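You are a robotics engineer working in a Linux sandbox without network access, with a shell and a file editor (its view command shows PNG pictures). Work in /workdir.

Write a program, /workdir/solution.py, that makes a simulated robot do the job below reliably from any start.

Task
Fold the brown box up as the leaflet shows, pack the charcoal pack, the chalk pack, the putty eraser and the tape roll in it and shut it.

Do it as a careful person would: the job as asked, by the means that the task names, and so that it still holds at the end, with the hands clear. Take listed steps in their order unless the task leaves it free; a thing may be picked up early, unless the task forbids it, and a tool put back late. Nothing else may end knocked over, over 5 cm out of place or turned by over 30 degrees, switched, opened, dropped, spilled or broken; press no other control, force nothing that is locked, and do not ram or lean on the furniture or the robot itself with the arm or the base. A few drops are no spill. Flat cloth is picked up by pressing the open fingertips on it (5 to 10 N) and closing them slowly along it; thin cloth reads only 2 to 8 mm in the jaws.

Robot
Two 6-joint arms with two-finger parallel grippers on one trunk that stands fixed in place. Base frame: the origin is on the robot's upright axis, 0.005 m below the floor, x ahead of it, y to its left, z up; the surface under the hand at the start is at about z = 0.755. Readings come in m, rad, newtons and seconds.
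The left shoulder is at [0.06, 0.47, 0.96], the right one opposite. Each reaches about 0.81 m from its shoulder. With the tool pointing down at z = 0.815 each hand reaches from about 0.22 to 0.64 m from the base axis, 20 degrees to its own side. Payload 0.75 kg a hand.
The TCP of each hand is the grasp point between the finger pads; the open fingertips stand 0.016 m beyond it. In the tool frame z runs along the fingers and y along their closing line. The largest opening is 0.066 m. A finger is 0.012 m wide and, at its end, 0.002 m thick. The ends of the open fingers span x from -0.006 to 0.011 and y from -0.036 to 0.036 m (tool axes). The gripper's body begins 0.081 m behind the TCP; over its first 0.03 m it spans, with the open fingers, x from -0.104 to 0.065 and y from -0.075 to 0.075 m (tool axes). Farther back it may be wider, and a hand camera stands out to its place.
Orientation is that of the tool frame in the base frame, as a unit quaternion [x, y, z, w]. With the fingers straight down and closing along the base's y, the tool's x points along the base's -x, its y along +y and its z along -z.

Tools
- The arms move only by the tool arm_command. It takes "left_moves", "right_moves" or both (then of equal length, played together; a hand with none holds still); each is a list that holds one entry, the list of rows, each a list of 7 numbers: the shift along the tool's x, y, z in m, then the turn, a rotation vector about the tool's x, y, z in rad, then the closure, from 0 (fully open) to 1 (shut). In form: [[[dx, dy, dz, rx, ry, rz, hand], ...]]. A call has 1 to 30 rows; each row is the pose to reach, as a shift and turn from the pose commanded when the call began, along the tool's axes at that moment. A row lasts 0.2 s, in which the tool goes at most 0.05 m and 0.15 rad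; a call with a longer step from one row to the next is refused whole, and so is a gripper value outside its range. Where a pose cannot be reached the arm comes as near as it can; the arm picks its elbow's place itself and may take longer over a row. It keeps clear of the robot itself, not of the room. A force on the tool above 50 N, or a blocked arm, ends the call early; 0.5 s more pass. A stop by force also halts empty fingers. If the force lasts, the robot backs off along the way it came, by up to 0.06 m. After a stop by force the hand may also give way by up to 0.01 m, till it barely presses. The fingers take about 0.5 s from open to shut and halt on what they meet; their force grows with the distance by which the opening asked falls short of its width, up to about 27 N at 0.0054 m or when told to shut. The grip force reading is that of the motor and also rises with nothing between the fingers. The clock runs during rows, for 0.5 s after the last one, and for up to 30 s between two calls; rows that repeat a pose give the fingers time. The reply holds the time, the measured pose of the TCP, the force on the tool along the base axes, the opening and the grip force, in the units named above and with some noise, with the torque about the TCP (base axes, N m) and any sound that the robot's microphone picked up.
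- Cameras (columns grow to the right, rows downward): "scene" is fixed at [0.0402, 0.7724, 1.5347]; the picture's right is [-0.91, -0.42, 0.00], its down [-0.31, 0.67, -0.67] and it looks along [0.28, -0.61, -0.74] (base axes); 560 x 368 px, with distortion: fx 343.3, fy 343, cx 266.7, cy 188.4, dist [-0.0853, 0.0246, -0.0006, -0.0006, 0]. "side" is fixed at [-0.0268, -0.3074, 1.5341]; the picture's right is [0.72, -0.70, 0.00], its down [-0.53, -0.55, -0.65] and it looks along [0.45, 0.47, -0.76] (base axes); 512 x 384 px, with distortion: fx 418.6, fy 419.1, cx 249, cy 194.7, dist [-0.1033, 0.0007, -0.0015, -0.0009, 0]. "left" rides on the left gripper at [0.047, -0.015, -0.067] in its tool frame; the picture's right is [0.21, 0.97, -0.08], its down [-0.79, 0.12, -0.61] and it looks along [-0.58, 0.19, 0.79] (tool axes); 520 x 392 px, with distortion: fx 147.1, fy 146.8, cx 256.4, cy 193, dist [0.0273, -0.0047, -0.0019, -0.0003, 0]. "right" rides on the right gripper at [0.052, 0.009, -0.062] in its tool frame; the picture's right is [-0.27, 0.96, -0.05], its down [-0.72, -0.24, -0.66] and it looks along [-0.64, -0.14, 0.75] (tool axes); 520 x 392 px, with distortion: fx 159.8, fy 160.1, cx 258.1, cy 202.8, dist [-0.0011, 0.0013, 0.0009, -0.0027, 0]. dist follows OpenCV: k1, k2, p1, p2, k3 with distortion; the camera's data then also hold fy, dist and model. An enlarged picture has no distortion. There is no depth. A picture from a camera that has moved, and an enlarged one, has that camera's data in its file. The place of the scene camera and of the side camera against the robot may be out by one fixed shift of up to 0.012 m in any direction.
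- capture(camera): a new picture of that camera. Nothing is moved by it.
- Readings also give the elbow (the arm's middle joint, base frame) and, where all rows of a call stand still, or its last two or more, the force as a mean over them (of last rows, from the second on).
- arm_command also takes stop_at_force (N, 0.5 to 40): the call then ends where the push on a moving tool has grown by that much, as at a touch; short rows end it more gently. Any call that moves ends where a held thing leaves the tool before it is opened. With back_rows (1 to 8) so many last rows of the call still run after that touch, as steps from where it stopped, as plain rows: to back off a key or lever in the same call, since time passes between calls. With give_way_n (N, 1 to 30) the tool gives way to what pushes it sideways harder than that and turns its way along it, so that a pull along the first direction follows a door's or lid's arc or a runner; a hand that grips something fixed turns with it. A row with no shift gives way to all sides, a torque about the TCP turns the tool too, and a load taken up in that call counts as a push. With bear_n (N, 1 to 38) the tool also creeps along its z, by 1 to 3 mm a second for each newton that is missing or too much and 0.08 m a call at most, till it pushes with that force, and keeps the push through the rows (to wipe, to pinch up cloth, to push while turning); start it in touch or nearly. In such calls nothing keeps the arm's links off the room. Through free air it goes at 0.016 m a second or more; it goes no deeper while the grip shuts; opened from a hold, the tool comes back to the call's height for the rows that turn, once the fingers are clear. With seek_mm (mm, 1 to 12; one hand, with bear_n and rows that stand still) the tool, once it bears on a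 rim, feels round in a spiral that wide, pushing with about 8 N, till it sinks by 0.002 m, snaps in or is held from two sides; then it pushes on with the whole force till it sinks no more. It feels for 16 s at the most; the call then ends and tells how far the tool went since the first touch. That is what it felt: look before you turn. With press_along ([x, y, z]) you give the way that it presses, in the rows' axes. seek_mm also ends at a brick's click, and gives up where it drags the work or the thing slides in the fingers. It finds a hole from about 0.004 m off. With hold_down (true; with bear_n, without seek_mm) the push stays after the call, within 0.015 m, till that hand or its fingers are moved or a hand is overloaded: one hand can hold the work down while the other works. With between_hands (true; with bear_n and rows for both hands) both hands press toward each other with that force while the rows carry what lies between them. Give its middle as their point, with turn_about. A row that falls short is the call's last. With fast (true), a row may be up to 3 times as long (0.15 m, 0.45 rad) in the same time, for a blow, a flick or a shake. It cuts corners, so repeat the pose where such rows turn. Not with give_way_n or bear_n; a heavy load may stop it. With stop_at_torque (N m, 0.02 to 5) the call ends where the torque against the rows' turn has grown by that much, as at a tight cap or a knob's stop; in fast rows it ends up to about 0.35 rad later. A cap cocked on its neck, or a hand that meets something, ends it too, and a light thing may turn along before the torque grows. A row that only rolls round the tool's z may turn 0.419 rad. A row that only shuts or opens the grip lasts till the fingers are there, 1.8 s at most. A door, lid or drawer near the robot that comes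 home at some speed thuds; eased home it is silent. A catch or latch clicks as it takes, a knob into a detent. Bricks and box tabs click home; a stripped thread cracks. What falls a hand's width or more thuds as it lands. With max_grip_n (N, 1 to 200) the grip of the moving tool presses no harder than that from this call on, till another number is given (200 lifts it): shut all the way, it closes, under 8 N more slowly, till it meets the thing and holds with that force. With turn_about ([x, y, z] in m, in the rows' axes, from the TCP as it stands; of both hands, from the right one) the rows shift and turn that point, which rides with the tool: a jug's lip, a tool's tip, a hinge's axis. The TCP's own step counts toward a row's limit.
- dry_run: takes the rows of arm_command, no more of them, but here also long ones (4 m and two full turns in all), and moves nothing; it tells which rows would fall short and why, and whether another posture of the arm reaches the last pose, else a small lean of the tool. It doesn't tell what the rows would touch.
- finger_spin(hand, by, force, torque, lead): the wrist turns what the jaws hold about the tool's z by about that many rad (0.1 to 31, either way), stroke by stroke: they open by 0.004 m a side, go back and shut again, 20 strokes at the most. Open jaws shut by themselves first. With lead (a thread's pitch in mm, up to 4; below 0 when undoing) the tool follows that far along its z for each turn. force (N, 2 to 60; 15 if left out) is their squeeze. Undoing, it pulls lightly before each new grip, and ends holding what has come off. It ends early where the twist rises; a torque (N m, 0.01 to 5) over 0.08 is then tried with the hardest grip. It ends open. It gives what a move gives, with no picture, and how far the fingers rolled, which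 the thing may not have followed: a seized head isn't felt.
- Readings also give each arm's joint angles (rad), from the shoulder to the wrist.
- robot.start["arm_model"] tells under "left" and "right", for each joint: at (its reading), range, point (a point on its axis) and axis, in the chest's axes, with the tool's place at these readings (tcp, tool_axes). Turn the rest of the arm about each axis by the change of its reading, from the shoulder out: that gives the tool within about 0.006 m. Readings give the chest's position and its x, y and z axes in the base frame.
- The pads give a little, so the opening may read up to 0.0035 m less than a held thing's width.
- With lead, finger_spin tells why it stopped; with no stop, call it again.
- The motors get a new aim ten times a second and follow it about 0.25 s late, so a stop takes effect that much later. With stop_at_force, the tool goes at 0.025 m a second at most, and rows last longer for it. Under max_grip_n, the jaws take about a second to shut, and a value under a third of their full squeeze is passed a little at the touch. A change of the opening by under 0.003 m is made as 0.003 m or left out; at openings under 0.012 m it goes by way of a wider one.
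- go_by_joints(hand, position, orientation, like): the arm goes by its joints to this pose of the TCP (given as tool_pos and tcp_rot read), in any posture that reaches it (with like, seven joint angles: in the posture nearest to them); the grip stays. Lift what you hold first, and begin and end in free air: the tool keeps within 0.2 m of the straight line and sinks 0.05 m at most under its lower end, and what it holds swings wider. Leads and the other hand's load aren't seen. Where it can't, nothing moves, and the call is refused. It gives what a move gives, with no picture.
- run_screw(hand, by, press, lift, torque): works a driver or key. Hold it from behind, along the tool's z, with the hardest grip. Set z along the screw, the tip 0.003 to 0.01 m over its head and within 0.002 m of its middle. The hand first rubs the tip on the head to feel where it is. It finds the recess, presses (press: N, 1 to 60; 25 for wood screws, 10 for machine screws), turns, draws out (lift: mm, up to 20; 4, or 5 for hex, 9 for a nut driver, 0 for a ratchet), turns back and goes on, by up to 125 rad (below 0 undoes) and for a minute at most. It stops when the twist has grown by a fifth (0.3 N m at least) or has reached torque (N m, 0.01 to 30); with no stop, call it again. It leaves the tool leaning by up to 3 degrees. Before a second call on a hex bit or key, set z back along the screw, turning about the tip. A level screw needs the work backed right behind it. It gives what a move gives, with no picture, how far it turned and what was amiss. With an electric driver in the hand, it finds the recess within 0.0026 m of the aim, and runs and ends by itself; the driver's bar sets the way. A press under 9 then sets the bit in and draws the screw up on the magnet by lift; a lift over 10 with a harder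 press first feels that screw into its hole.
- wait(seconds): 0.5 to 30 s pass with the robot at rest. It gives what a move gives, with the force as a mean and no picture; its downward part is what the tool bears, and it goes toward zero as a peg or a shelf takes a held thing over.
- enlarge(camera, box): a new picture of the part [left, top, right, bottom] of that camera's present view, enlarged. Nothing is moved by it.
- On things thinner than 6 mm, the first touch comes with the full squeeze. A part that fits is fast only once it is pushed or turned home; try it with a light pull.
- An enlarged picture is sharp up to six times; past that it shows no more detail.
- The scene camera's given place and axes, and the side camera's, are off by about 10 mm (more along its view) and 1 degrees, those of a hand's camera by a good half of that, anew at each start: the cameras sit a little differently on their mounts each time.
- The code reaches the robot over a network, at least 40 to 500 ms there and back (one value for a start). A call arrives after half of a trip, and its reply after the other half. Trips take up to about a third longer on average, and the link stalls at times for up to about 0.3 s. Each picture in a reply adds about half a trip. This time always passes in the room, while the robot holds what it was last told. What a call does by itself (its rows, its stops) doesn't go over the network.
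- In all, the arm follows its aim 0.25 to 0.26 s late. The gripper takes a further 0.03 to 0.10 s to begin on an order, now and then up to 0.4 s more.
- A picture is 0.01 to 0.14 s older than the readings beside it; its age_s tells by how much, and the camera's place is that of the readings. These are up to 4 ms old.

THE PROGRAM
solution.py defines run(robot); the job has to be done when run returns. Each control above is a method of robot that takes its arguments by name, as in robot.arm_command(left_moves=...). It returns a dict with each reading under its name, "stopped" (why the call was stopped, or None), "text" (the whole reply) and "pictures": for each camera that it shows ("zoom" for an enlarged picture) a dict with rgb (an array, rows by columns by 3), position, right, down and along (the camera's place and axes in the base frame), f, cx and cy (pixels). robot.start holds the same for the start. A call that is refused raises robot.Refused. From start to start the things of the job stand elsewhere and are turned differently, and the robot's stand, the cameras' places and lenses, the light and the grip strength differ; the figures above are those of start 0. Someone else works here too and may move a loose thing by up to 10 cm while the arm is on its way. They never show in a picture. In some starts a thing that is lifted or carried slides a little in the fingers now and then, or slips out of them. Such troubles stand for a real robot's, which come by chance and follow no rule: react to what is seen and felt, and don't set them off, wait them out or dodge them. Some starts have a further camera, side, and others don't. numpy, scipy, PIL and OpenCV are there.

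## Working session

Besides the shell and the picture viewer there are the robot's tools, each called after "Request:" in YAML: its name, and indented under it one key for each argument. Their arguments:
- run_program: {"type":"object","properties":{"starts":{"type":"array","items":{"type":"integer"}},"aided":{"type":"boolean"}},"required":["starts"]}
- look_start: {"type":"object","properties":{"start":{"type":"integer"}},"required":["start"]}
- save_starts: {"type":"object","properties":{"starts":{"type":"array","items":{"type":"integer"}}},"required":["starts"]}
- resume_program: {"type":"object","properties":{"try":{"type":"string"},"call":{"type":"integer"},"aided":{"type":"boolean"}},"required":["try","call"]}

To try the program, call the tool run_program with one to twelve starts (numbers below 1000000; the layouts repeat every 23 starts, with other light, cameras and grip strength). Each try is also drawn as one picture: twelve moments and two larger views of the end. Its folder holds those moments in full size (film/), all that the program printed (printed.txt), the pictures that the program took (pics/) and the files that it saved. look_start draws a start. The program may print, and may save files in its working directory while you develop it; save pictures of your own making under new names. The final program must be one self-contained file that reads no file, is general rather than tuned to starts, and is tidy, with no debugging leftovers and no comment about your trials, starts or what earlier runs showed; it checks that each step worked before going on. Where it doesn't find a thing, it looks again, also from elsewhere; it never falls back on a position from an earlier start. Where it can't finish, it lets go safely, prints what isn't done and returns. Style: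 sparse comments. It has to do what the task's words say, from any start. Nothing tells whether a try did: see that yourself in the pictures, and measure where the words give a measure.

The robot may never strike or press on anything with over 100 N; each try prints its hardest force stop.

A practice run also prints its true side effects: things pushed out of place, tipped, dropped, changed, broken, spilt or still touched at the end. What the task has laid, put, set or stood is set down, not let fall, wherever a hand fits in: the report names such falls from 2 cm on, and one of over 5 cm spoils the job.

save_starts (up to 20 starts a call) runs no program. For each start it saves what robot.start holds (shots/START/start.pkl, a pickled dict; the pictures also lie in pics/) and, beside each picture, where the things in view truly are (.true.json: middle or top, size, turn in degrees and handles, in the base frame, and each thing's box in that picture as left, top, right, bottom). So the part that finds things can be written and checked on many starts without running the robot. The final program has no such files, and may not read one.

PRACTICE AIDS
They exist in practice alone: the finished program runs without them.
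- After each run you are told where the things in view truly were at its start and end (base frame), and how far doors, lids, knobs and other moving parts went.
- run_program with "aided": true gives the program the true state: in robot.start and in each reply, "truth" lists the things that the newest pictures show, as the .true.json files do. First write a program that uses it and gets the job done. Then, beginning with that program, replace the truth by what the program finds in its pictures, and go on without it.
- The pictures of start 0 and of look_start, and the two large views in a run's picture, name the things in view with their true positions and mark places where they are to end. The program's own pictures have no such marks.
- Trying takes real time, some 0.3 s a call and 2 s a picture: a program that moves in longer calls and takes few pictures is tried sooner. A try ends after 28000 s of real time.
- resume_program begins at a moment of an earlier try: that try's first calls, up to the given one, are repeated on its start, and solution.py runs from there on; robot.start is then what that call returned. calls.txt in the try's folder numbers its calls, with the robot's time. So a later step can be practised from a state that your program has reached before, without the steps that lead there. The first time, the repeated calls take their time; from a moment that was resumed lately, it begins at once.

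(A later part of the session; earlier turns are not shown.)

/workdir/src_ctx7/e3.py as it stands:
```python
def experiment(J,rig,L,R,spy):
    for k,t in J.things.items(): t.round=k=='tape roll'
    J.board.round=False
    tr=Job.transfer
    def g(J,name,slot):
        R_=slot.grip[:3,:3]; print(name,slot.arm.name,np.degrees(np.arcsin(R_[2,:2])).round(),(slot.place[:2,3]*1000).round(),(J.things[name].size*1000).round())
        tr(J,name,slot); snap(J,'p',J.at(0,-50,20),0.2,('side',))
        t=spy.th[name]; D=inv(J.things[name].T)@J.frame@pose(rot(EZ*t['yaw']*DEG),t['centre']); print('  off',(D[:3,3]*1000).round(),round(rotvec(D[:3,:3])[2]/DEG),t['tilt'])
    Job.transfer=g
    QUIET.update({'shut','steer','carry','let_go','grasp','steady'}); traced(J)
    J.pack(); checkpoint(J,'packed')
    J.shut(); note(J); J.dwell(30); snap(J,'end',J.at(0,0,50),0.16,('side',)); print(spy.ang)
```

```bash
cd /workdir && cat src/dev.py r2.py logs.sh src/e3.py; sed -n 40,179p src/box.py
```

```text
import pickle, base64, zlib, io, os, re
from PIL import Image
np.set_printoptions(suppress=True, linewidth=200, precision=1)
import builtins
def print(*a):
    with open('log.txt', 'a') as f: builtins.print(*a, file=f)
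def tip(J, a, f=-1): return apply(inv(J.box.T) @ a.tool, TIP + EY * f * a.opening / 2) * 1000
def brief(J, a, tag='', f=-1):
    print(f"#{J.rig.robot.n} {tag} {tip(J,a,f).round(1).tolist()} F{(J.box.T[:3,:3].T@a.force).round().astype(int).tolist()} o{a.opening*1000:.1f} {J.rig.robot.state()}".replace(', ', ','))
SHORT = {'left side': ('side', -1), 'right side': ('side', 1), 'left front ear': ('front ear', -1), 'right front ear': ('front ear', 1),
         'front wall': 'front', 'wall top': 'top', 'inner wall': 'inner', 'left back ear': ('back ear', -1), 'right back ear': ('back ear', 1),
         'back wall': 'back', 'lid': 'lid', 'left lid wing': ('wing', -1), 'right lid wing': ('wing', 1), 'lid flap': 'flap'}
def abbr(k):
    return k if isinstance(k, str) else ''.join(w[0] for w in k[0].split()) + '-+'[k[1] > 0]
def fmt(angles):
    return ' '.join(f'{abbr(k)}={v:.0f}' for k, v in angles.items() if abs(v) > 1.5)
class Spy:
    def __init__(s, robot):
        s.r = robot; s.start = robot.start; s.Refused = robot.Refused; s.n = 0; s.th = {}; s.ang = {}; s.fresh = {}; s.k = 0; s.shown = {}; s.rec = []; s.J = None; s.take(robot.start)
    def take(s, r):
        s.fresh = {}
        for t in r.get('truth', []):
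            s.th[t['name']] = t
            if 'moves' in t and t['name'][10:] in SHORT: s.ang[SHORT[t['name'][10:]]] = s.fresh[SHORT[t['name'][10:]]] = t['now']
    def box(s):
        b = s.th['brown box']; return Box(pose(rot(EZ * b['yaw'] * DEG), b['centre']), dict(s.ang))
    def state(s):
        b = s.th.get('brown box')
        if not b: return ''
        return f"box {[round(x*1000) for x in b['centre']]} {b['yaw']:.0f} t{b['tilt']} " + s.changed()
    def changed(s):
        new = {k: s.fresh[k] for k in NAMES if k in s.fresh and abs(s.fresh[k] - s.shown.get(k, 0)) > 1.5}; s.shown.update(new)
        return ' '.join(f'{abbr(k)}={v:.0f}' for k, v in new.items())
    def __getattr__(s, name):
        def f(**k):
            s.n += 1
            r = getattr(s.r, name)(**k); s.take(r)
            s.last = r
            if s.J and name == 'arm_command':
                s.rec.append((s.n, {a.name: a.command for a in s.J.rig.arms.values()}, {x: y for x, y in r.items() if x not in ('pictures', 'truth', 'text')}))
                if s.n % 5 == 0: pickle.dump(s.rec, open('rec.pkl', 'wb'))
            odd = [l for l in r['text'].split('\n') if not re.match(r'(left_|right_|chest|time_s|taken|left joints|right joints|[\d.]+ times|every row)', l)]
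            if odd: print(f'  #{s.n} !', ' | '.join(odd)[:300])
            return r
        return f
def note(J, tag=''):
    r = J.rig
    o = ' '.join(f"{a.name[0]}: e{(J.box.T[:3,:3].T@a.error()[:3]*1000).round().astype(int).tolist()} fz{a.force[2]:.0f} o{a.opening*1000:.1f}" for a in r.arms.values() if a.aim is not None and a.tool[2,3]<J.box.T[2,3]+0.29)
    print(f'#{r.robot.n} {tag} {o} | {r.robot.state()}'.replace(', ', ','))
def snap(J, tag, P=None, half=0.16, cams=('scene', 'side')):
    spy = J.rig.robot
    for cam in cams:
        if cam in ('left', 'right'):
            p = spy.capture(camera=cam)['pictures'][cam]
        elif cam in J.fixed:
            c = J.fixed[cam]; Q = J.box.T[:3, 3] + 0.03 * EZ if P is None else P
            x, y = c.project(Q); h = half / np.linalg.norm(Q - c.T[:3, 3]) * c.focal[0]
            H, W = c.rgb.shape[:2]
            p = spy.enlarge(camera=cam, box=[max(0, int(x - h)), max(0, int(y - h * .7)), min(W, int(x + h)), min(H, int(y + h * .7))])['pictures']['zoom']
        else: continue
        Image.fromarray(p['rgb']).save(f's{spy.n:03d}_{tag}_{cam}.png')
def checkpoint(J, tag):
    spy = J.rig.robot; J.rig.robot = None; J.rig.heard = ''
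    import copy
    K = copy.deepcopy(J); J.rig.robot = spy
    for c in K.fixed.values():
        for a, v in list(vars(c).items()):
            if isinstance(v, np.ndarray) and v.size > 1e4: setattr(c, a, np.zeros(v.shape[:2] + (0,)))
    open(f'ck_{tag}.txt', 'w').write(base64.b64encode(zlib.compress(pickle.dumps(Packer.pack(K)))).decode() + f' {spy.n}')
    print(f'CHECKPOINT {tag} call {spy.n}')
class Packer:
    @staticmethod
    def pack(o):
        f = io.BytesIO()
        class P(pickle.Pickler):
            def persistent_id(s, x):
                return x.__name__ if isinstance(x, type) and globals().get(x.__name__) is x and x.__module__ == Packer.__module__ else None
        P(f).dump(o); return f.getvalue()
    @staticmethod
    def unpack(b):
        class U(pickle.Unpickler):
            def persistent_load(s, n): return globals()[n]
        return U(io.BytesIO(b)).load()
def restore(spy):
    b, n = CHECK.split()
    J = Packer.unpack(pickle.loads(zlib.decompress(base64.b64decode(b)))); J.rig.robot = spy; spy.n = int(n); spy.J = J
    return J
Mover.chance = np.random.default_rng(0)
def overlay(view, box, name):
    im = view.rgb.copy()
    _, _, px, _, bk = box.contour(view)
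    for p, b in zip(px, bk): im[int(round(p[1])), int(round(p[0]))] = (255, 0, 255) if b else (0, 255, 0)
    Image.fromarray(im).save(name)
def flow(J, first=0, last=99, tries=3):
    import traceback
    if first == 0: J.wake()
    for i, (task, step, doubts) in enumerate(J.steps()):
        if not first <= i <= last: continue
        def f():
            try: step()
            except Trouble as e:
                print(f'#{J.rig.robot.n} TROUBLE {i} {e} @', ' '.join(f'{x.name}:{x.lineno}' for x in traceback.extract_tb(e.__traceback__)[1:4])); raise
        J.persist(f, doubts, tries)
        if isinstance(J.rig.robot, Spy): checkpoint(J, f'{i:02d}')
def run(robot):
    import traceback
    spy = Spy(robot)
    J = restore(spy) if CHECK else Job(spy)
    spy.J = J
    try: experiment(J, J.rig, J.rig.left, J.rig.right, spy)
    except Trouble as e: print('#END GAVE UP', e)
    except Exception: print('#END CRASH', traceback.format_exc()[-700:])
    pickle.dump(spy.rec, open('rec.pkl', 'wb'))
    checkpoint(J, 'end')
ITEMS = {'charcoal pack': 'charcoal pack', 'chalk pack': 'chalk pack', 'putty eraser': 'putty eraser', 'tape roll': 'tape roll'}
def true_things(J):
    spy = J.rig.robot
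    J.things = {k: Thing(J.frame @ pose(rot(EZ * spy.th[k]['yaw'] * DEG), spy.th[k]['centre']), np.array(spy.th[k]['size']), k == 'tape roll') for k in ITEMS if k in spy.th}
def dump_views(J, views, name, **more):
    import copy
    vs = [copy.copy(v) for v in views]
    for v in vs: v.log = None
    open(name, 'wb').write(Packer.pack(dict(views=vs, th=dict(J.rig.robot.th), frame=J.frame, board=J.board, **more)))
real_look, real_survey = Job.look, Job.survey
USE_TRUTH = True
def dev_survey(J):
    spy = J.rig.robot; views = real_survey(J); J.frame = getattr(J, 'frame', pose())
    print(f"#{spy.n} SURVEY", (J.box.T[:3,3]*1000).round(), 'off', ((J.box.T[:3,3]-spy.box().T[:3,3])*1000).round() if spy.th else '', 'agree', round(agreement(views, J.box), 2), 'edge', np.round(J.edge,2).tolist(), 'board', (J.board.T[:2,3]*1000).round(), (J.board.size*1000).round())
    dump_views(J, views, 'survey.pkl', box=J.box)
    return views
def dev_look(J, creases, *a, **k):
    spy = J.rig.robot; guess = J.box.bent({n: x[0] for n, x in creases.items()}); spy.ang = {}
    views = real_look(J, creases, *a, **k); est = J.box
    if not spy.th:
        print(f"#{spy.n} LOOK {(est.T[:2,3]*1000).round().astype(int).tolist()} {rotvec(est.T[:3,:3])[2]/DEG:.0f} a{agreement(views, est):.2f} " + fmt({n: est.angles[n] for n in creases}))
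        dump_views(J, views, f'look{spy.n:04d}.pkl', guess=guess, creases=creases, true=None)
        return views
    if not hasattr(J, 'framed'): J.frame = est.T @ inv(spy.box().T); J.framed = 1
    true = Box(J.frame @ spy.box().T, guess.angles | spy.ang); true.T[2, 3] = est.T[2, 3]
    dump_views(J, views, f'look{spy.n:04d}.pkl', guess=guess, creases=creases, true=true)
    D = inv(true.T) @ est.T
    print(f"#{spy.n} LOOK {(true.T[:2,3]*1000).round().astype(int).tolist()} {spy.th['brown box']['yaw']:.0f} d{(D[:2,3]*1000).round().astype(int).tolist()} a{agreement(views, est):.2f} ".replace(', ', ',')
          + ' '.join(f'{abbr(n)}={true.angles[n]:.0f}({est.angles[n]-true.angles[n]:+.0f})' for n in NAMES if n in creases or abs(true.angles[n] - est.angles[n]) > 4))
    if USE_TRUTH:
        J.box = Box(est.T if np.linalg.norm(D[:2, 3]) < 0.004 else true.T, true.angles)
    return views
Job.look, Job.survey = dev_look, dev_survey
def traced(J):
    play = Rig.play
    def f(s, tracks, **k):
        import sys
        fr = sys._getframe(1)
        while fr.f_code.co_name in ('move', 'swing', 'nudge', 'settle', 'pause', 'follow'): fr = fr.f_back
        try: play(s, tracks, **k)
        finally:
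            if fr.f_code.co_name not in QUIET:
                for a in tracks: brief(J, a, f"{fr.f_code.co_name}:{fr.f_lineno-fr.f_code.co_firstlineno} {a.name[0]} e{(J.box.T[:3,:3].T@a.error()[:3]*1000).round().astype(int).tolist()} g{s.robot.last[a.name+'_grip_force']:.0f}", 0)
    Rig.play = f
QUIET = {'travel', 'approach', 'rise'}
def rewind(J, rec, n):
    """set the arms' state to that after call n of an earlier try"""
    _, cmds, reply = [r for r in rec if r[0] == n][0]
    for a in J.rig.arms.values():
        a.take(reply); a.command = cmds[a.name]; a.aim = a.q + a.offsets; a.trim = np.zeros(6); a.gap = a.opening
    J.rig.robot.n = n
def closeup(J, cam, P, half, tag):
    spy = J.rig.robot
    c = J.fixed[cam] if cam in J.fixed else J.snapshot(J.rig.arms[cam])
    x, y = c.project(P); h = half / np.linalg.norm(P - c.T[:3, 3]) * c.focal[0]; H, W = c.rgb.shape[:2]
    if cam not in J.fixed: Image.fromarray(c.rgb).save(f's{spy.n:03d}_{tag}_{cam}.png')
    try: p = spy.enlarge(camera=cam, box=[max(0, int(x - h)), max(0, int(y - h * .7)), min(W, int(x + h)), min(H, int(y + h * .7))])['pictures']['zoom']
    except spy.Refused: return
    Image.fromarray(p['rgb']).save(f's{spy.n:03d}_{tag}_{cam}.png')
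def chain(J):
    a = J.rig.robot.ang; b = Box(pose(), dict(a))
    p = b.point('inner', 50, -195) * 1000
    return f"({a['front']},{a['top']},{a['inner']}) tab x{p[1]+96.5:.2f} z{p[2]:.2f}"
real_find = Job.find_things
def dev_find(J, views):
    real_find(J, views); spy = J.rig.robot; out = []
    if not isinstance(spy, Spy): return
    frame = getattr(J, 'frame', None)
    if frame is None: frame = J.frame = J.box.T @ inv(spy.box().T) if spy.th else pose()
    for k in ITEMS:
        if k not in J.things: out.append(k[:4] + ' MISSING'); continue
        x = J.things[k]; s = f"{k[:4]} {(x.T[:2,3]*1000).round().astype(int).tolist()}"
        if k in spy.th:
            t = spy.th[k]; D = inv(frame @ pose(rot(EZ * t['yaw'] * DEG), t['centre'])) @ x.T
            s += f" d{np.linalg.norm(D[:2,3])*1000:.0f} z{D[2,3]*1000:.0f} {0 if x.round else wrap(rotvec(D[:3,:3])[2],math.pi)/DEG:.0f}°" + (f" TILT{t['tilt']}" if t['tilt'] > 3 else '')
        out.append(s)
    print(f'#{spy.n} THINGS', ' | '.join(out).replace(', ', ','))
    dump_views(J, views, f'things{spy.n:04d}.pkl', box=J.box, edge=J.edge)
Job.find_things = dev_find
# r2.py run first last [ck]
from off import *
d=glob.glob(f'runs/{sys.argv[1]}')[0]; a,b=int(sys.argv[2]),int(sys.argv[3])
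J=load(d+f'/ck_{sys.argv[4] if len(sys.argv)>4 else "end"}.txt'); B=inv(J.box.T); last={}
for n,cmd,r in pickle.load(open(d+'/rec.pkl','rb')):
    if not a-1<=n<=b: continue
    o=[]
    for arm in J.rig.arms.values():
        arm.take(r); c=cmd[arm.name]
        if n>=a and (arm.name not in last or np.abs(last[arm.name]-arm.read).max()>3e-4 or np.abs(last[arm.name+'c']-c).max()>1e-6 or abs(last[arm.name+'o']-arm.opening)>1e-3):
            o.append(f"{arm.name[0]} {(apply(B@arm.tool,TIP)*1000).round(1).tolist()} lag{(B[:3,:3]@(c-arm.read)[:3,3]*1000).round().astype(int).tolist()} F{(B[:3,:3]@arm.force).round().astype(int).tolist()} o{arm.opening*1000:.1f} g{r[arm.name+'_grip_force']:.0f}".replace(', ',','))
        last[arm.name]=arm.read; last[arm.name+'c']=c; last[arm.name+'o']=arm.opening
    if n>=a: print(n,' '.join(o))
n=$(ls -d /workdir/runs/*/ | sort | tail -1 | sed 's/.*runs.\([0-9]*\)_.*/\1/'); for d in /workdir/runs/${n}_*; do echo "== $(basename $d)"; grep -E "${1:-.}" $d/log.txt | tail -n ${2:-200} | cut -c1-${3:-200}; done
def experiment(J,rig,L,R,spy):
    flow(J); J.stand_back()
    J.dwell(20); snap(J,'end',J.at(0,0,50),0.16,('scene',)); print('#END',fmt(spy.ang))
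        return (px[..., 0] > border) & (px[..., 1] > border) & (px[..., 0] < w - 1 - border) & (px[..., 1] < h - 1 - border)


def sample(image, px):
    flat = np.clip(px.reshape(-1, px.shape[-2], 2), -1e4, 1e4).astype(np.float32)
    out = cv2.remap(image, flat[..., 0], flat[..., 1], cv2.INTER_LINEAR, borderMode=cv2.BORDER_REPLICATE)
    return out.reshape(px.shape[:-1] + image.shape[2:])


def mirrored(half):
    return half + [(-u, v) for u, v in half[::-1]]


def die_cut():
    """Panels of the blank in mm: parent, a point on the crease, its axis, outline. u runs across, v toward the lid."""
    panels = {
        'base': (None, (0, 0), EX, mirrored([(91.5, -96.5), (91.5, 96.5)])),
        'front': ('base', (0, -96.5), -EX, mirrored([(93, -141.5), (93, -96.5)])),
        'top': ('front', (0, -141.5), -EX, mirrored([(89, -148.5), (89, -141.5)])),
        'inner': ('top', (0, -148.5), -EX, mirrored([(33.5, -192), (35.5, -195), (65, -195), (67, -192), (86, -192), (89, -148.5)])),
        'back': ('base', (0, 96.5), EX, mirrored([(91.5, 96.5), (91.5, 141.5)])),
        'lid': ('back', (0, 141.5), EX, mirrored([(87.5, 141.5), (87.5, 324)])),
        'flap': ('lid', (0, 324), EX, mirrored([(81.5, 324), (70, 360)])),
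    }
    for s in (-1, 1):
        for name, parent, point, axis, outline in (
                ('side', 'base', (91.5, 0), -s * EY, [(91.5, -93.3), (136.5, -93.3), (136.5, 93.3), (91.5, 93.3)]),
                ('front ear', ('side', s), (114, -93.3), -EX, [(95, -151.5), (125, -151.5), (134.5, -131), (134.5, -93.3), (95, -93.3)]),
                ('back ear', ('side', s), (114, 93.3), EX, [(95, 93.3), (134.5, 93.3), (134.5, 125), (124.5, 145), (95, 145)]),
                ('wing', 'lid', (87.5, 230), -s * EY, [(87.5, 147.5), (96.5, 150), (105.5, 157.5), (114.5, 170), (123.5, 187.5), (123.5, 303), (87.5, 317)])):
            panels[name, s] = (parent, (s * point[0], point[1]), axis, [(s * u, v) for u, v in outline][::s])
    return {k: (p, np.r_[c, 0] * MM, a, np.array(o) * MM) for k, (p, c, a, o) in panels.items()}


PANELS = die_cut()
NAMES = list(PANELS)
HALF_CARD = 1.5 * MM
PANEL_LOW = np.array([np.r_[PANELS[n][3].min(0), -HALF_CARD] for n in NAMES])
PANEL_HIGH = np.array([np.r_[PANELS[n][3].max(0), HALF_CARD] for n in NAMES])
CHART_ORIGIN, CHART_STEP = np.array([-0.16, -0.22]), 0.25 * MM


def panel_chart():
    chart = np.zeros((2400, 1280), np.uint8)
    for i, name in enumerate(NAMES):
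        cv2.fillPoly(chart, [np.round((PANELS[name][3] - CHART_ORIGIN) / CHART_STEP).astype(np.int32)], i + 1)
    return chart


CHART = panel_chart()


def panel_at(uv):
    i = np.clip(np.round((uv - CHART_ORIGIN) / CHART_STEP), 0, [1279, 2399]).astype(int)
    return CHART[i[..., 1], i[..., 0]].astype(int) - 1


def panel_edges(spacing=3 * MM):
    """Points on all edges: panel, place, outward and lengthwise direction, and if the edge is the panel's crease."""
    rows = []
    for i, (parent, _, _, outline) in enumerate(PANELS.values()):
        for a, b in zip(outline, np.roll(outline, -1, 0)):
            along = unit(b - a)
            out = np.array([along[1], -along[0]])
            n = int(np.linalg.norm(b - a) / spacing)
            for p in a + np.outer((np.arange(n) + 0.5) / max(n, 1), b - a):
                beyond = panel_at(p + 0.8 * MM * out)
                if beyond < 0 or NAMES[beyond] == parent:
                    rows.append([i, *p, 0, *out, 0, *along, 0, beyond >= 0])
    rows = np.array(rows)
    return rows[:, 0].astype(int), rows[:, 1:4], rows[:, 4:7], rows[:, 7:10], rows[:, 10] > 0


EDGE_PANEL, EDGE_POINT, EDGE_OUT, EDGE_ALONG, EDGE_CREASE = panel_edges()
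Edges = namedtuple('Edges', 'part local px normal backed')


def placed(frames, points):
    return np.einsum('nij,nj->ni', frames[:, :3, :3], points) + frames[:, :3, 3]


def units(vectors):
    return vectors / (np.linalg.norm(vectors, axis=-1, keepdims=True) + 1e-12)


class Box:
    """Pose of the base panel and the angle of each crease in degrees."""

    def __init__(self, T, angles=None):
        self.T = T
        self.angles = dict.fromkeys(NAMES, 0.0) | (angles or {})

    def bent(self, angles):
        return Box(self.T, self.angles | angles)

    def frames(self):
        out = {None: self.T}
        for name, (parent, point, axis, _) in PANELS.items():
            out[name] = out[parent] @ turn_about(point, axis * self.angles[name] * DEG)
        return np.array([out[n] for n in NAMES])

    def point(self, name, u, v, w=0):
        return apply(self.frames()[NAMES.index(name)], np.array([u, v, w]) * MM)

    def crease(self, name, along=0.0):
        """Frame on a crease: x into the parent panel, z out of its inner face; the panel folds about +y."""
        parent, point, axis, _ = PANELS[name]
        return self.frames()[NAMES.index(parent)] @ pose(np.c_[np.cross(axis, EZ), axis, EZ], point + np.abs(axis) * along * MM)

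    def crossings(self, eye, points, frames, level=0.0):
        """Per panel, where the line from the eye through each point meets it: 1 at the point, inf for a miss."""
        R = frames[:, :3, :3]
        origin = np.einsum('pi,pij->pj', eye - frames[:, :3, 3], R)[:, None]
        way = (points - eye) @ R
        t = (level - origin[..., 2]) / np.where(np.abs(way[..., 2]) < 1e-9, 1e-9, way[..., 2])
        hit = panel_at(origin[..., :2] + t[..., None] * way[..., :2]) == np.arange(len(R))[:, None]
        return np.where(hit & (t > 0), t, np.inf)

    def rims(self, eye, chosen=slice(None)):
        """Edge points that the eye sees: panel, place on it, place in the room, outward step, if card lies behind."""
        frames, part = self.frames(), EDGE_PANEL[chosen]
        F = frames[part]
        P = placed(F, EDGE_POINT[chosen])
        out, along = (np.einsum('nij,nj->ni', F[:, :3, :3], d[chosen]) for d in (EDGE_OUT, EDGE_ALONG))
        across = units(np.cross(P - eye, along))
        across *= np.where(np.sum(across * out, 1) < 0, -1, 1)[:, None]
        own = np.einsum('nji,nj->ni', F[:, :3, :3], across)
        local = EDGE_POINT[chosen] + HALF_CARD * np.where(EDGE_CREASE[chosen, None], own, np.sign(own) * EZ)
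        P = placed(F, local)
        probe = P + 0.7 * MM * across
        t = np.minimum(self.crossings(eye, probe, frames, HALF_CARD), self.crossings(eye, probe, frames, -HALF_CARD))
        t[part, np.arange(len(part))] = np.inf
        seen = t.min(0) > 1
        backed = np.isfinite(self.crossings(eye, P[seen] + 6 * MM * across[seen], frames).min(0))
        return part[seen], local[seen], P[seen], across[seen], along[seen], backed

    def contour(self, cam, chosen=slice(None)):
        part, local, P, across, along, backed = self.rims(cam.T[:3, 3], chosen)
        px, normal = cam.edge(P, across, along)
        return Edges(*(a[cam.inside(px, 6)] for a in (part, local, px, normal, backed)))
```

```bash
cd /workdir; sed -n 1,30p runs/058_start3/log.txt | cut -c1-220
```

```text
#43 THINGS char [555,-108] d1 z1 0° | chal [482,-129] d2 z-0 0° | putt [416,-105] d0 z1 -1° | tape [326,-133] d2 z-0 0°
#97 LOOK [515,180] -5 d[0,0] a0.99 
#97 SURVEY [515. 180. 755.] off [ 4. -5.  0.] agree 0.94 edge [0.27, 0.04] board [ 457. -119.] [346. 124.   8.]
CHECKPOINT 00 call 97
#113 LOOK [518,179] -5 d[0,0] a0.98 s-=-0(+0)
#129 LOOK [517,178] -6 d[0,0] a0.99 s-=0(+0)
  #141 ! stopped in row 5 (left hand): the held thing left the tool; the commanded pose is now the measured one
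#150 LOOK [420,235] 0 d[0,-1] a0.96 s-=16(-1)
#167 LOOK [427,234] 0 d[-1,0] a0.96 s-=36(-0)
#185 LOOK [433,233] 0 d[0,0] a0.96 s-=47(+0)
#205 LOOK [408,236] 1 d[0,0] a0.89 s-=81(-1)
CHECKPOINT 01 call 205
#222 LOOK [409,234] 2 d[-1,-1] a0.92 s+=-0(-1)
#240 LOOK [409,232] 2 d[0,-1] a0.92 s+=-0(-1)
#255 LOOK [408,230] 2 d[0,-1] a0.92 s+=-0(-1)
#273 LOOK [409,230] 2 d[0,-1] a0.93 s+=0(-1)
#290 LOOK [407,227] 3 d[0,-1] a0.92 s+=0(-1)
#308 LOOK [404,225] 3 d[0,-1] a0.92 s+=-0(-1)
#326 LOOK [404,223] 4 d[0,-1] a0.92 s+=0(-1)
#342 LOOK [404,221] 4 d[0,-1] a0.92 s+=0(-1)
#358 LOOK [404,219] 5 d[-1,-1] a0.91 s+=0(-1)
#375 LOOK [403,216] 6 d[0,-1] a0.92 s+=0(-1)
#391 LOOK [404,214] 6 d[0,0] a0.90 s+=-0(-1)
#409 LOOK [402,213] 7 d[0,-1] a0.89 s+=-0(-1)
#409 TROUBLE 2 a side does not stay up @ raise_side:1371
#420 LOOK [402,213] 7 d[0,-1] a0.89 s+=-0(-1)
#435 LOOK [402,211] 7 d[0,0] a0.89 s+=0(-1)
#452 LOOK [402,208] 8 d[-1,-1] a0.90 s+=0(-1)
#469 LOOK [403,206] 8 d[0,-1] a0.90 s+=-0(-1)
#487 LOOK [401,203] 9 d[0,-1] a0.89 s+=0(-1)
```

```bash
cd /workdir && python3 r2.py 058_start3 206 228 01; echo; python3 r2.py 058_start3 98 130 00
```

```text
206 l [116.2,121.4,56.4] lag[3,0,9] F[-18,5,0] o51.9 g0 r [-153.9,-534.8,336.4] lag[-1,-4,6] F[-2,-1,-3] o65.7 g0
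207 l [115.7,121.9,10.8] lag[1,0,4] F[2,-2,5] o51.9 g0
208 l [113.1,119.6,8.8] lag[8,-3,24] F[12,-2,-7] o51.9 g0
209 l [115.0,119.9,10.6] lag[5,1,8] F[-17,4,3] o51.9 g0
210 l [114.2,120.9,0.6] lag[2,1,7] F[-9,2,5] o51.9 g0
211 l [114.4,121.1,0.4] lag[-1,1,1] F[0,-1,12] o52.0 g0
212 l [115.6,121.4,0.7] lag[-2,1,0] F[2,0,12] o37.9 g10
213 l [115.1,121.6,0.5] lag[-1,1,0] F[-7,2,12] o40.9 g0
214 l [115.6,121.0,1.3] lag[3,-3,13] F[16,-2,5] o40.9 g0
215 l [115.5,120.8,1.4] lag[3,-3,13] F[14,-4,4] o32.3 g0
216 l [114.3,117.6,58.3] lag[8,-2,28] F[-1,1,-8] o50.3 g0
217 l [92.9,-14.3,132.4] lag[4,-4,30] F[0,1,-9] o66.0 g0
219 l [100.1,21.2,131.1] lag[2,0,25] F[18,-8,-2] o66.0 g0
223 l [114.0,119.7,57.1] lag[5,0,8] F[-17,5,1] o52.0 g0
224 l [113.4,120.3,10.3] lag[2,1,4] F[4,-1,5] o52.0 g0
225 l [114.9,118.6,10.0] lag[4,-3,9] F[-17,5,3] o52.0 g0
226 l [112.6,119.1,9.7] lag[9,-2,25] F[19,-6,-6] o52.0 g0
227 l [115.5,120.2,10.3] lag[5,-1,9] F[-17,4,4] o52.0 g0
228 l [114.5,120.8,1.9] lag[2,0,5] F[4,-1,5] o52.0 g0

98 l [-113.3,112.9,56.8] lag[4,-1,14] F[14,-6,-4] o51.7 g0 r [-204.5,-504.8,336.2] lag[-1,-4,6] F[9,9,6] o65.7 g0
99 l [-114.8,113.5,9.5] lag[1,0,0] F[3,-1,6] o51.7 g0
100 l [-114.0,111.3,9.7] lag[4,-3,3] F[-13,5,4] o51.7 g0
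101 l [-115.5,111.2,0.3] lag[1,-1,1] F[-1,1,5] o51.7 g0
102 l [-115.0,111.1,0.1] lag[-3,0,-3] F[-2,2,11] o51.7 g0
103 l [-114.8,111.2,0.5] lag[-3,0,-4] F[2,0,12] o38.1 g10
104 l [-114.8,111.2,0.5] lag[-3,0,-4] F[2,0,10] o41.4 g1
105 l [-113.3,110.3,1.3] lag[1,0,-3] F[-13,4,11] o40.9 g0
106 l [-113.5,110.1,1.3] lag[1,1,-3] F[-9,3,12] o32.5 g2
107 l [-113.4,110.9,57.9] lag[8,-3,18] F[-1,0,-9] o50.4 g0
108 l [-132.6,-17.1,134.4] lag[3,-4,20] F[1,0,-8] o66.0 g0
110 l [-131.9,20.3,133.2] lag[3,-1,14] F[13,-8,-2] o66.0 g0
114 l [-111.0,113.5,57.0] lag[4,-2,3] F[-13,4,1] o52.0 g0
115 l [-111.9,114.1,8.3] lag[1,-1,1] F[2,0,5] o52.0 g0
116 l [-111.2,111.4,9.1] lag[4,-4,4] F[-11,4,2] o52.0 g0
117 l [-111.7,110.6,2.0] lag[0,-2,0] F[2,-1,6] o52.0 g0
118 l [-113.2,110.8,0.0] lag[-2,-1,-3] F[-3,1,10] o52.2 g0
119 l [-113.0,110.7,0.2] lag[-2,-1,-3] F[-6,2,11] o38.2 g10
120 l [-112.8,110.8,0.2] lag[-2,-1,-3] F[-5,2,10] o41.4 g1
121 l [-110.9,109.8,1.2] lag[1,0,-2] F[-14,3,11] o40.9 g0
122 l [-110.9,109.8,1.2] lag[1,0,-2] F[-5,1,12] o32.4 g1
123 l [-110.6,109.9,58.8] lag[8,-3,18] F[-1,0,-9] o50.5 g0
124 l [-129.5,-16.4,134.0] lag[3,-5,21] F[2,1,-8] o65.5 g0
126 l [-128.9,20.0,132.1] lag[3,-1,15] F[14,-8,0] o65.5 g0
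130 l [-113.7,113.3,54.6] lag[1,0,2] F[0,0,5] o51.4 g0
```

```bash
cd /workdir && for r in 058_start1 058_start5 058_start6; do echo $r; python3 r2.py $r 98 130 00 | grep -B3 -A3 -E 'o3[6-9]\.' | cut -c1-80 | head -24; done; echo; for r in 057_start3 057_start4; do echo $r; grep -E 'LOOK|CHECK' runs/$r/log.txt | head -8 | cut -c1-80; done; sed -n '/def pry/,/def lever/p' src_ctx7/job.py
```

```text
058_start1
113 l [-114.5,111.9,9.4] lag[5,-1,9] F[13,1,-9] o51.6 g0
114 l [-115.5,111.2,1.6] lag[0,0,-1] F[3,0,7] o51.6 g0
115 l [-115.7,111.1,0.1] lag[-2,0,-3] F[1,1,9] o51.6 g0
116 l [-115.7,111.2,0.1] lag[-3,0,-3] F[5,0,13] o38.2 g16
117 l [-115.7,110.6,0.2] lag[-2,0,-3] F[1,0,9] o41.5 g1
118 l [-115.0,110.6,0.9] lag[3,0,-3] F[-15,0,17] o40.1 g0
119 l [-114.5,110.6,1.0] lag[2,0,-3] F[-8,-1,16] o38.2 g21
120 l [-149.8,92.3,0.9] lag[3,-1,5] F[13,0,-7] o38.2 g21
121 l [-141.3,96.2,19.8] lag[3,0,2] F[-14,-2,8] o37.9 g20
122 l [-141.4,96.1,19.8] lag[4,0,2] F[-14,-1,7] o37.7 g20
123 l [-146.5,94.1,15.0] lag[5,0,7] F[14,3,-4] o37.7 g20
124 l [-148.2,92.9,16.1] lag[5,1,8] F[13,1,-6] o51.4 g0
125 l [-152.7,91.6,72.4] lag[9,0,11] F[-4,0,-12] o51.6 g0
126 l [-119.3,-31.0,145.7] lag[5,-2,4] F[-10,9,-2] o65.8 g0
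058_start5
109 l [-182.7,109.8,1.2] lag[1,-3,-1] F[-2,4,12] o51.6 g0
110 l [-182.6,109.6,1.1] lag[0,4,-5] F[-1,0,16] o51.6 g0
111 l [-179.6,107.2,1.4] lag[1,-1,-3] F[-2,10,16] o41.3 g7
112 l [-171.8,96.1,17.6] lag[3,-3,-9] F[-7,16,23] o38.3 g8
113 
114 l [-175.9,99.1,12.6] lag[2,-2,1] F[3,-10,11] o38.3 g8
115 l [-177.8,101.1,15.2] lag[2,-4,10] F[5,-14,-4] o52.1 g0
116 l [-180.0,104.8,76.6] lag[0,-8,13] F[0,0,-10] o52.4 g0
117 l [-203.8,103.6,148.8] lag[0,-5,14] F[1,0,-10] o65.9 g0
058_start6
124 l [114.1,120.5,11.3] lag[2,1,1] F[2,-4,7] o51.9 g0
125 l [114.4,121.0,2.4] lag[2,0,1] F[3,-4,6] o51.9 g0
126 l [114.5,121.3,0.9] lag[0,2,-3] F[7,-11,12] o52.1 g0
127 l [115.3,122.3,-0.3] lag[0,1,-2] F[9,-12,12] o38.6 g18
128 l [115.0,122.1,0.1] lag[0,1,-2] F[1,-1,0] o40.7 g0
129 l [115.0,122.0,-0.5] lag[1,-6,14] F[14,-14,-1] o40.5 g0
130 l [114.5,121.9,-0.6] lag[2,-6,14] F[14,-15,0] o38.4 g28

057_start3
CHECKPOINT survey call 89
#104 LOOK [528,178] -5 d[1,3] a0.99 s-=0(+0)
#119 LOOK [542,177] -5 d[2,3] a0.99 s-=-0(+0)
#134 LOOK [555,176] -4 d[2,3] a0.99 s-=-0(+0)
#149 LOOK [570,176] -4 d[2,2] a0.99 s-=0(-0)
#165 LOOK [579,171] -5 d[1,3] a0.90 s-=-0(-0)
#181 LOOK [588,168] -7 d[1,3] a0.87 s-=0(-1)
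#201 LOOK [410,235] 1 d[2,2] a0.87 s-=21(-1)
057_start4
CHECKPOINT survey call 111
#131 LOOK [412,236] 0 d[1,0] a0.92 s-=22(-1)
#147 LOOK [413,236] 0 d[1,0] a0.92 s-=39(-0)
#166 LOOK [413,236] 0 d[1,0] a0.88 s-=60(+0)
#186 LOOK [404,236] 1 d[2,0] a0.95 s-=81(-1)
#204 LOOK [401,236] 1 d[1,0] a0.90 s+=21(-1)
#223 LOOK [399,236] 1 d[2,0] a0.95 s+=38(-2)
#239 LOOK [400,236] 1 d[1,0] a0.95 s+=54(-1)
    def pry(self, name):
        """Lifts a flat side by its back ear, gripped edge to edge with one fingertip in the slit beside the back wall."""
        arm, rig, angle = self.left, self.rig, max(self.box.angles[name], 0) * DEG
        edge = -43 * math.cos(angle) + 3.8 * math.sin(angle)
        gap = 40.2 * math.cos(angle) - 2.3 * math.sin(angle)
        options = [(cost + (55 - roll) / 60, (s, roll)) for cost, s in stances(name, [112], (0, 6, -6)) for roll in (55, 45, 35, 25)]
        here, there = self.box, Box(self.station(FRONT_STATION))
        s, roll = self.choose(arm, options, lambda o: [o[0].at(box, 0, z, t, gap) for box, z, t in (
            (here, 60, -8), (here, 2, -8), (there, 2, 0), (there, 2, o[1] / 2), (there, 6, o[1]))])
        self.approach(arm, s.at(self.box, edge - 5, -1.5, -8, gap, -1), gap * MM)
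        rig.move(arm, [s.at(self.box, edge + 8, -1.5, -8, gap, -1)], step=2 * MM, push=-1 * EZ)
        rig.move(arm, [s.at(self.box, edge + 13, -1.5, 0, gap, -1)], step=2 * MM, push=-5 * EZ, rest=1)
        rig.move(arm, [arm.goal], (gap - 9) * MM, push=-7 * EZ, rest=3, max_grip_n=200)
        across = self.box.crease(name)[:3, 0]
        self.box.T[:3, 3] += across * (14 * MM - arm.error()[:3] @ across)
        if abs(arm.opening / MM - gap + 2) > 2.5:
            rig.move(arm, [raised(arm.goal, 60)], 50 * MM)
            return 0
        self.carry(there.T, 1)
        self.roll_up(name, roll, -2 * EZ, 2)
        return roll

    def lever(self, name):
```

```bash
cd /workdir && ls runs/057_start3/ck*; python3 r2.py 057_start3 250 300 | grep -B3 -A1 -E 'o3[6-9]\.[0-9] g[12]' | cut -c1-80 | head -12; echo;  python3 r2.py 057_start4 186 204 | cut -c1-80 | head -12; echo; python3 r2.py 057_start5 170 220 | grep -B3 -A1 -E 'o3[6-9]\.[0-9] g[12]' | cut -c1-80 | head -8; echo;  python3 r2.py 058_start5 100 109 00| cut -c1-80
```

```text
runs/057_start3/ck_end.txt
runs/057_start3/ck_sides.txt
runs/057_start3/ck_survey.txt
263 l [121.3,121.5,3.3] lag[1,-1,1] F[4,0,5] o40.5 g0
264 l [108.9,122.6,1.7] lag[7,-4,20] F[20,-5,-6] o40.5 g1
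265 l [102.9,122.1,-1.3] lag[4,-3,14] F[19,-5,-4] o40.0 g0
266 l [102.4,122.1,-1.2] lag[1,-2,5] F[3,1,2] o38.4 g24
267 l [119.5,119.2,0.5] lag[5,0,5] F[-17,5,3] o38.5 g24
268 l [110.3,119.6,19.2] lag[-1,-1,0] F[4,-1,6] o38.5 g24
269 l [115.1,120.8,12.7] lag[5,-1,3] F[-12,4,4] o38.5 g24
270 l [117.0,119.0,14.7] lag[5,0,3] F[-13,4,4] o52.5 g0

187 l [126.0,117.7,56.9] lag[2,1,8] F[-20,5,1] o40.0 g0 r [-158.3,-537.6,333.3] 
188 l [125.6,117.8,11.5] lag[0,1,2] F[4,-2,5] o40.0 g0
189 l [123.7,117.3,8.7] lag[5,-3,22] F[21,-5,-7] o40.0 g0
190 l [123.0,115.4,3.3] lag[0,1,2] F[6,-1,5] o40.0 g0
191 l [111.3,117.7,2.4] lag[4,-3,18] F[21,-5,-4] o40.3 g1
192 l [105.1,117.9,-0.4] lag[1,-2,11] F[19,-4,-1] o39.5 g0
193 l [104.6,117.9,-0.4] lag[-2,-1,3] F[12,-3,7] o38.2 g30
194 l [120.4,115.3,0.0] lag[3,0,6] F[-16,4,2] o38.2 g29
195 l [110.2,116.9,17.5] lag[-2,-1,1] F[4,0,5] o38.2 g29
196 l [113.7,116.8,11.1] lag[6,0,5] F[-13,4,5] o38.2 g29
197 l [115.9,115.8,12.5] lag[5,0,5] F[-13,5,4] o52.2 g0
198 l [119.0,116.6,72.6] lag[7,-2,26] F[-1,1,-8] o52.2 g0


101 l [-183.7,135.9,143.0] lag[0,-2,7] F[1,-10,-1] o65.9 g0
105 l [-183.4,108.1,54.7] lag[0,-5,4] F[-1,12,2] o52.1 g0
106 l [-184.1,109.9,9.6] lag[0,-2,-1] F[0,-3,6] o52.1 g0
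107 l [-184.3,106.3,9.7] lag[2,-6,2] F[-3,11,2] o52.1 g0
108 l [-182.8,107.7,9.2] lag[2,-6,10] F[1,-12,-7] o52.1 g0
109 l [-182.7,109.8,1.2] lag[1,-3,-1] F[-2,4,12] o51.6 g0
```

```bash
cd /workdir && grep -A12 'CHECKPOINT 05' runs/058_start1/log.txt | cut -c1-160; python3 r2.py 058_start1 323 362 06 | cut -c1-150
```

```text
CHECKPOINT 05 call 305
#322 LOOK [403,242] -1 d[0,0] a0.80 front=46(+0) top=9(-2) inner=61(+2)
CHECKPOINT 06 call 322
#368 LOOK [406,250] 0 d[0,1] a0.75 front=53(-1) top=20(+4) inner=75(-4)
#368 TROUBLE 7 the tabs of the front wall did not click @ lock_front:1580
#379 LOOK [406,250] 0 d[0,1] a0.77 front=53(-1) top=20(+4) inner=75(-3)
#420 LOOK [409,242] 0 d[0,-1] a0.77 front=53(-4) top=21(+18) inner=75(-14)
#420 TROUBLE 7 the tabs of the front wall did not click @ lock_front:1580
#431 LOOK [409,242] 0 d[0,0] a0.74 front=53(-1) top=21(+5) inner=75(-4)
#432 TROUBLE 7 the hands are in each other's way @ lock_front:1536 choose_both:999
#END GAVE UP the hands are in each other's way
CHECKPOINT end call 432
323 l [-146.4,56.3,346.2] lag[-1,3,7] F[9,-7,5] o66.0 g0 r [-131.1,-546.6,347.0] lag[-3,-3,6] F[7,8,6] o65.5 g0
324 l [40.2,41.7,56.1] lag[1,0,1] F[4,-3,6] o0.0 g15
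325 l [40.6,41.2,10.0] lag[0,0,0] F[4,-1,5] o0.0 g15
326 l [38.7,38.0,9.4] lag[1,0,1] F[3,-1,5] o0.0 g15
327 l [40.0,40.4,8.5] lag[6,0,5] F[-8,4,2] o0.0 g15
328 l [40.2,40.7,1.4] lag[6,0,3] F[-10,5,5] o0.0 g15
329 l [40.9,40.4,1.1] lag[-4,4,-5] F[12,-5,12] o0.0 g15
330 r [-93.2,-149.2,139.8] lag[2,5,11] F[-7,-14,5] o0.0 g17
331 r [-74.9,-145.4,79.7] lag[1,5,9] F[-7,-13,7] o0.0 g16
332 r [-76.2,-126.6,70.3] lag[2,5,9] F[-7,-15,7] o0.0 g16
333 r [-75.3,-86.6,57.0] lag[1,4,7] F[-8,-16,8] o0.0 g17
334 l [40.3,41.6,72.1] lag[9,-3,21] F[-2,2,-10] o0.0 g16 r [-75.4,-86.3,57.1] lag[1,3,6] F[-8,-16,9] o0.0 g16
335 l [58.4,-107.9,89.9] lag[3,-3,7] F[-22,22,0] o49.4 g0
336 l [59.2,-109.1,65.0] lag[1,-1,2] F[5,-5,6] o49.4 g0
337 l [60.9,-106.2,62.9] lag[5,-2,6] F[-19,17,2] o49.4 g0
338 l [59.1,-110.5,63.5] lag[2,-3,7] F[-20,22,0] o49.4 g0
339 l [59.8,-109.0,64.1] lag[8,-1,27] F[19,-19,-5] o49.4 g0
340 l [60.5,-108.6,49.5] lag[3,2,3] F[5,-5,5] o49.4 g0
341 l [59.8,-101.4,50.2] lag[8,0,25] F[18,-20,-5] o36.2 g0
342 l [60.1,-101.0,50.5] lag[7,0,24] F[18,-19,-4] o36.5 g0 r [-75.7,-140.0,101.6] lag[3,2,28] F[8,15,-8] o0.0 g16
343 l [63.1,-81.9,46.8] lag[2,-1,6] F[14,-11,8] o31.2 g1 r [-75.7,-140.3,101.5] lag[4,2,28] F[8,15,-9] o0.0 g17
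344 l [64.3,-83.0,47.1] lag[1,-1,2] F[9,-6,10] o30.2 g4
345 l [64.4,-83.4,47.0] lag[-3,2,-10] F[6,-4,16] o30.2 g4
346 l [64.5,-83.3,46.4] lag[-7,5,-19] F[4,-3,21] o30.2 g4
347 l [64.5,-83.3,46.1] lag[-8,6,-21] F[-1,2,20] o30.0 g4
348 l [64.8,-83.6,45.8] lag[-9,7,-23] F[-7,5,22] o30.2 g4
349 l [62.2,-86.3,36.4] lag[-2,4,-1] F[17,-11,8] o27.4 g1
350 l [61.8,-86.1,35.5] lag[-5,6,-9] F[11,-8,12] o27.6 g1
351 l [61.2,-86.5,34.2] lag[-1,2,-3] F[13,-8,12] o26.9 g5
352 l [61.2,-86.9,33.9] lag[-5,5,-12] F[2,0,15] o26.9 g4
353 l [66.6,-95.4,29.4] lag[-2,1,-10] F[0,2,18] o22.6 g14
354 l [66.3,-94.8,26.2] lag[-4,1,-8] F[-12,10,12] o18.7 g5
355 
356 
357 l [65.6,-95.9,26.0] lag[-3,2,-8] F[-8,6,11] o15.4 g19
358 l [65.4,-96.1,26.0] lag[-3,2,-8] F[-8,6,12] o14.4 g18 r [-75.9,-141.7,149.2] lag[6,4,35] F[-1,-2,-8] o0.0 g17
359 l [65.1,-96.3,25.7] lag[-3,2,-7] F[-8,5,12] o13.7 g16 r [-145.7,-420.8,314.8] lag[-1,-4,9] F[9,11,5] o65.5 g0
360 l [65.0,-96.3,25.4] lag[-2,2,-7] F[-8,6,11] o13.2 g16 r [-132.3,-546.2,348.2] lag[-2,-3,5] F[7,9,6] o65.5 g0
361 l [60.3,-86.6,20.8] lag[4,-3,5] F[-17,13,2] o60.0 g0
362 l [60.4,-87.3,90.1] lag[7,-4,29] F[-2,1,-9] o60.0 g0
```

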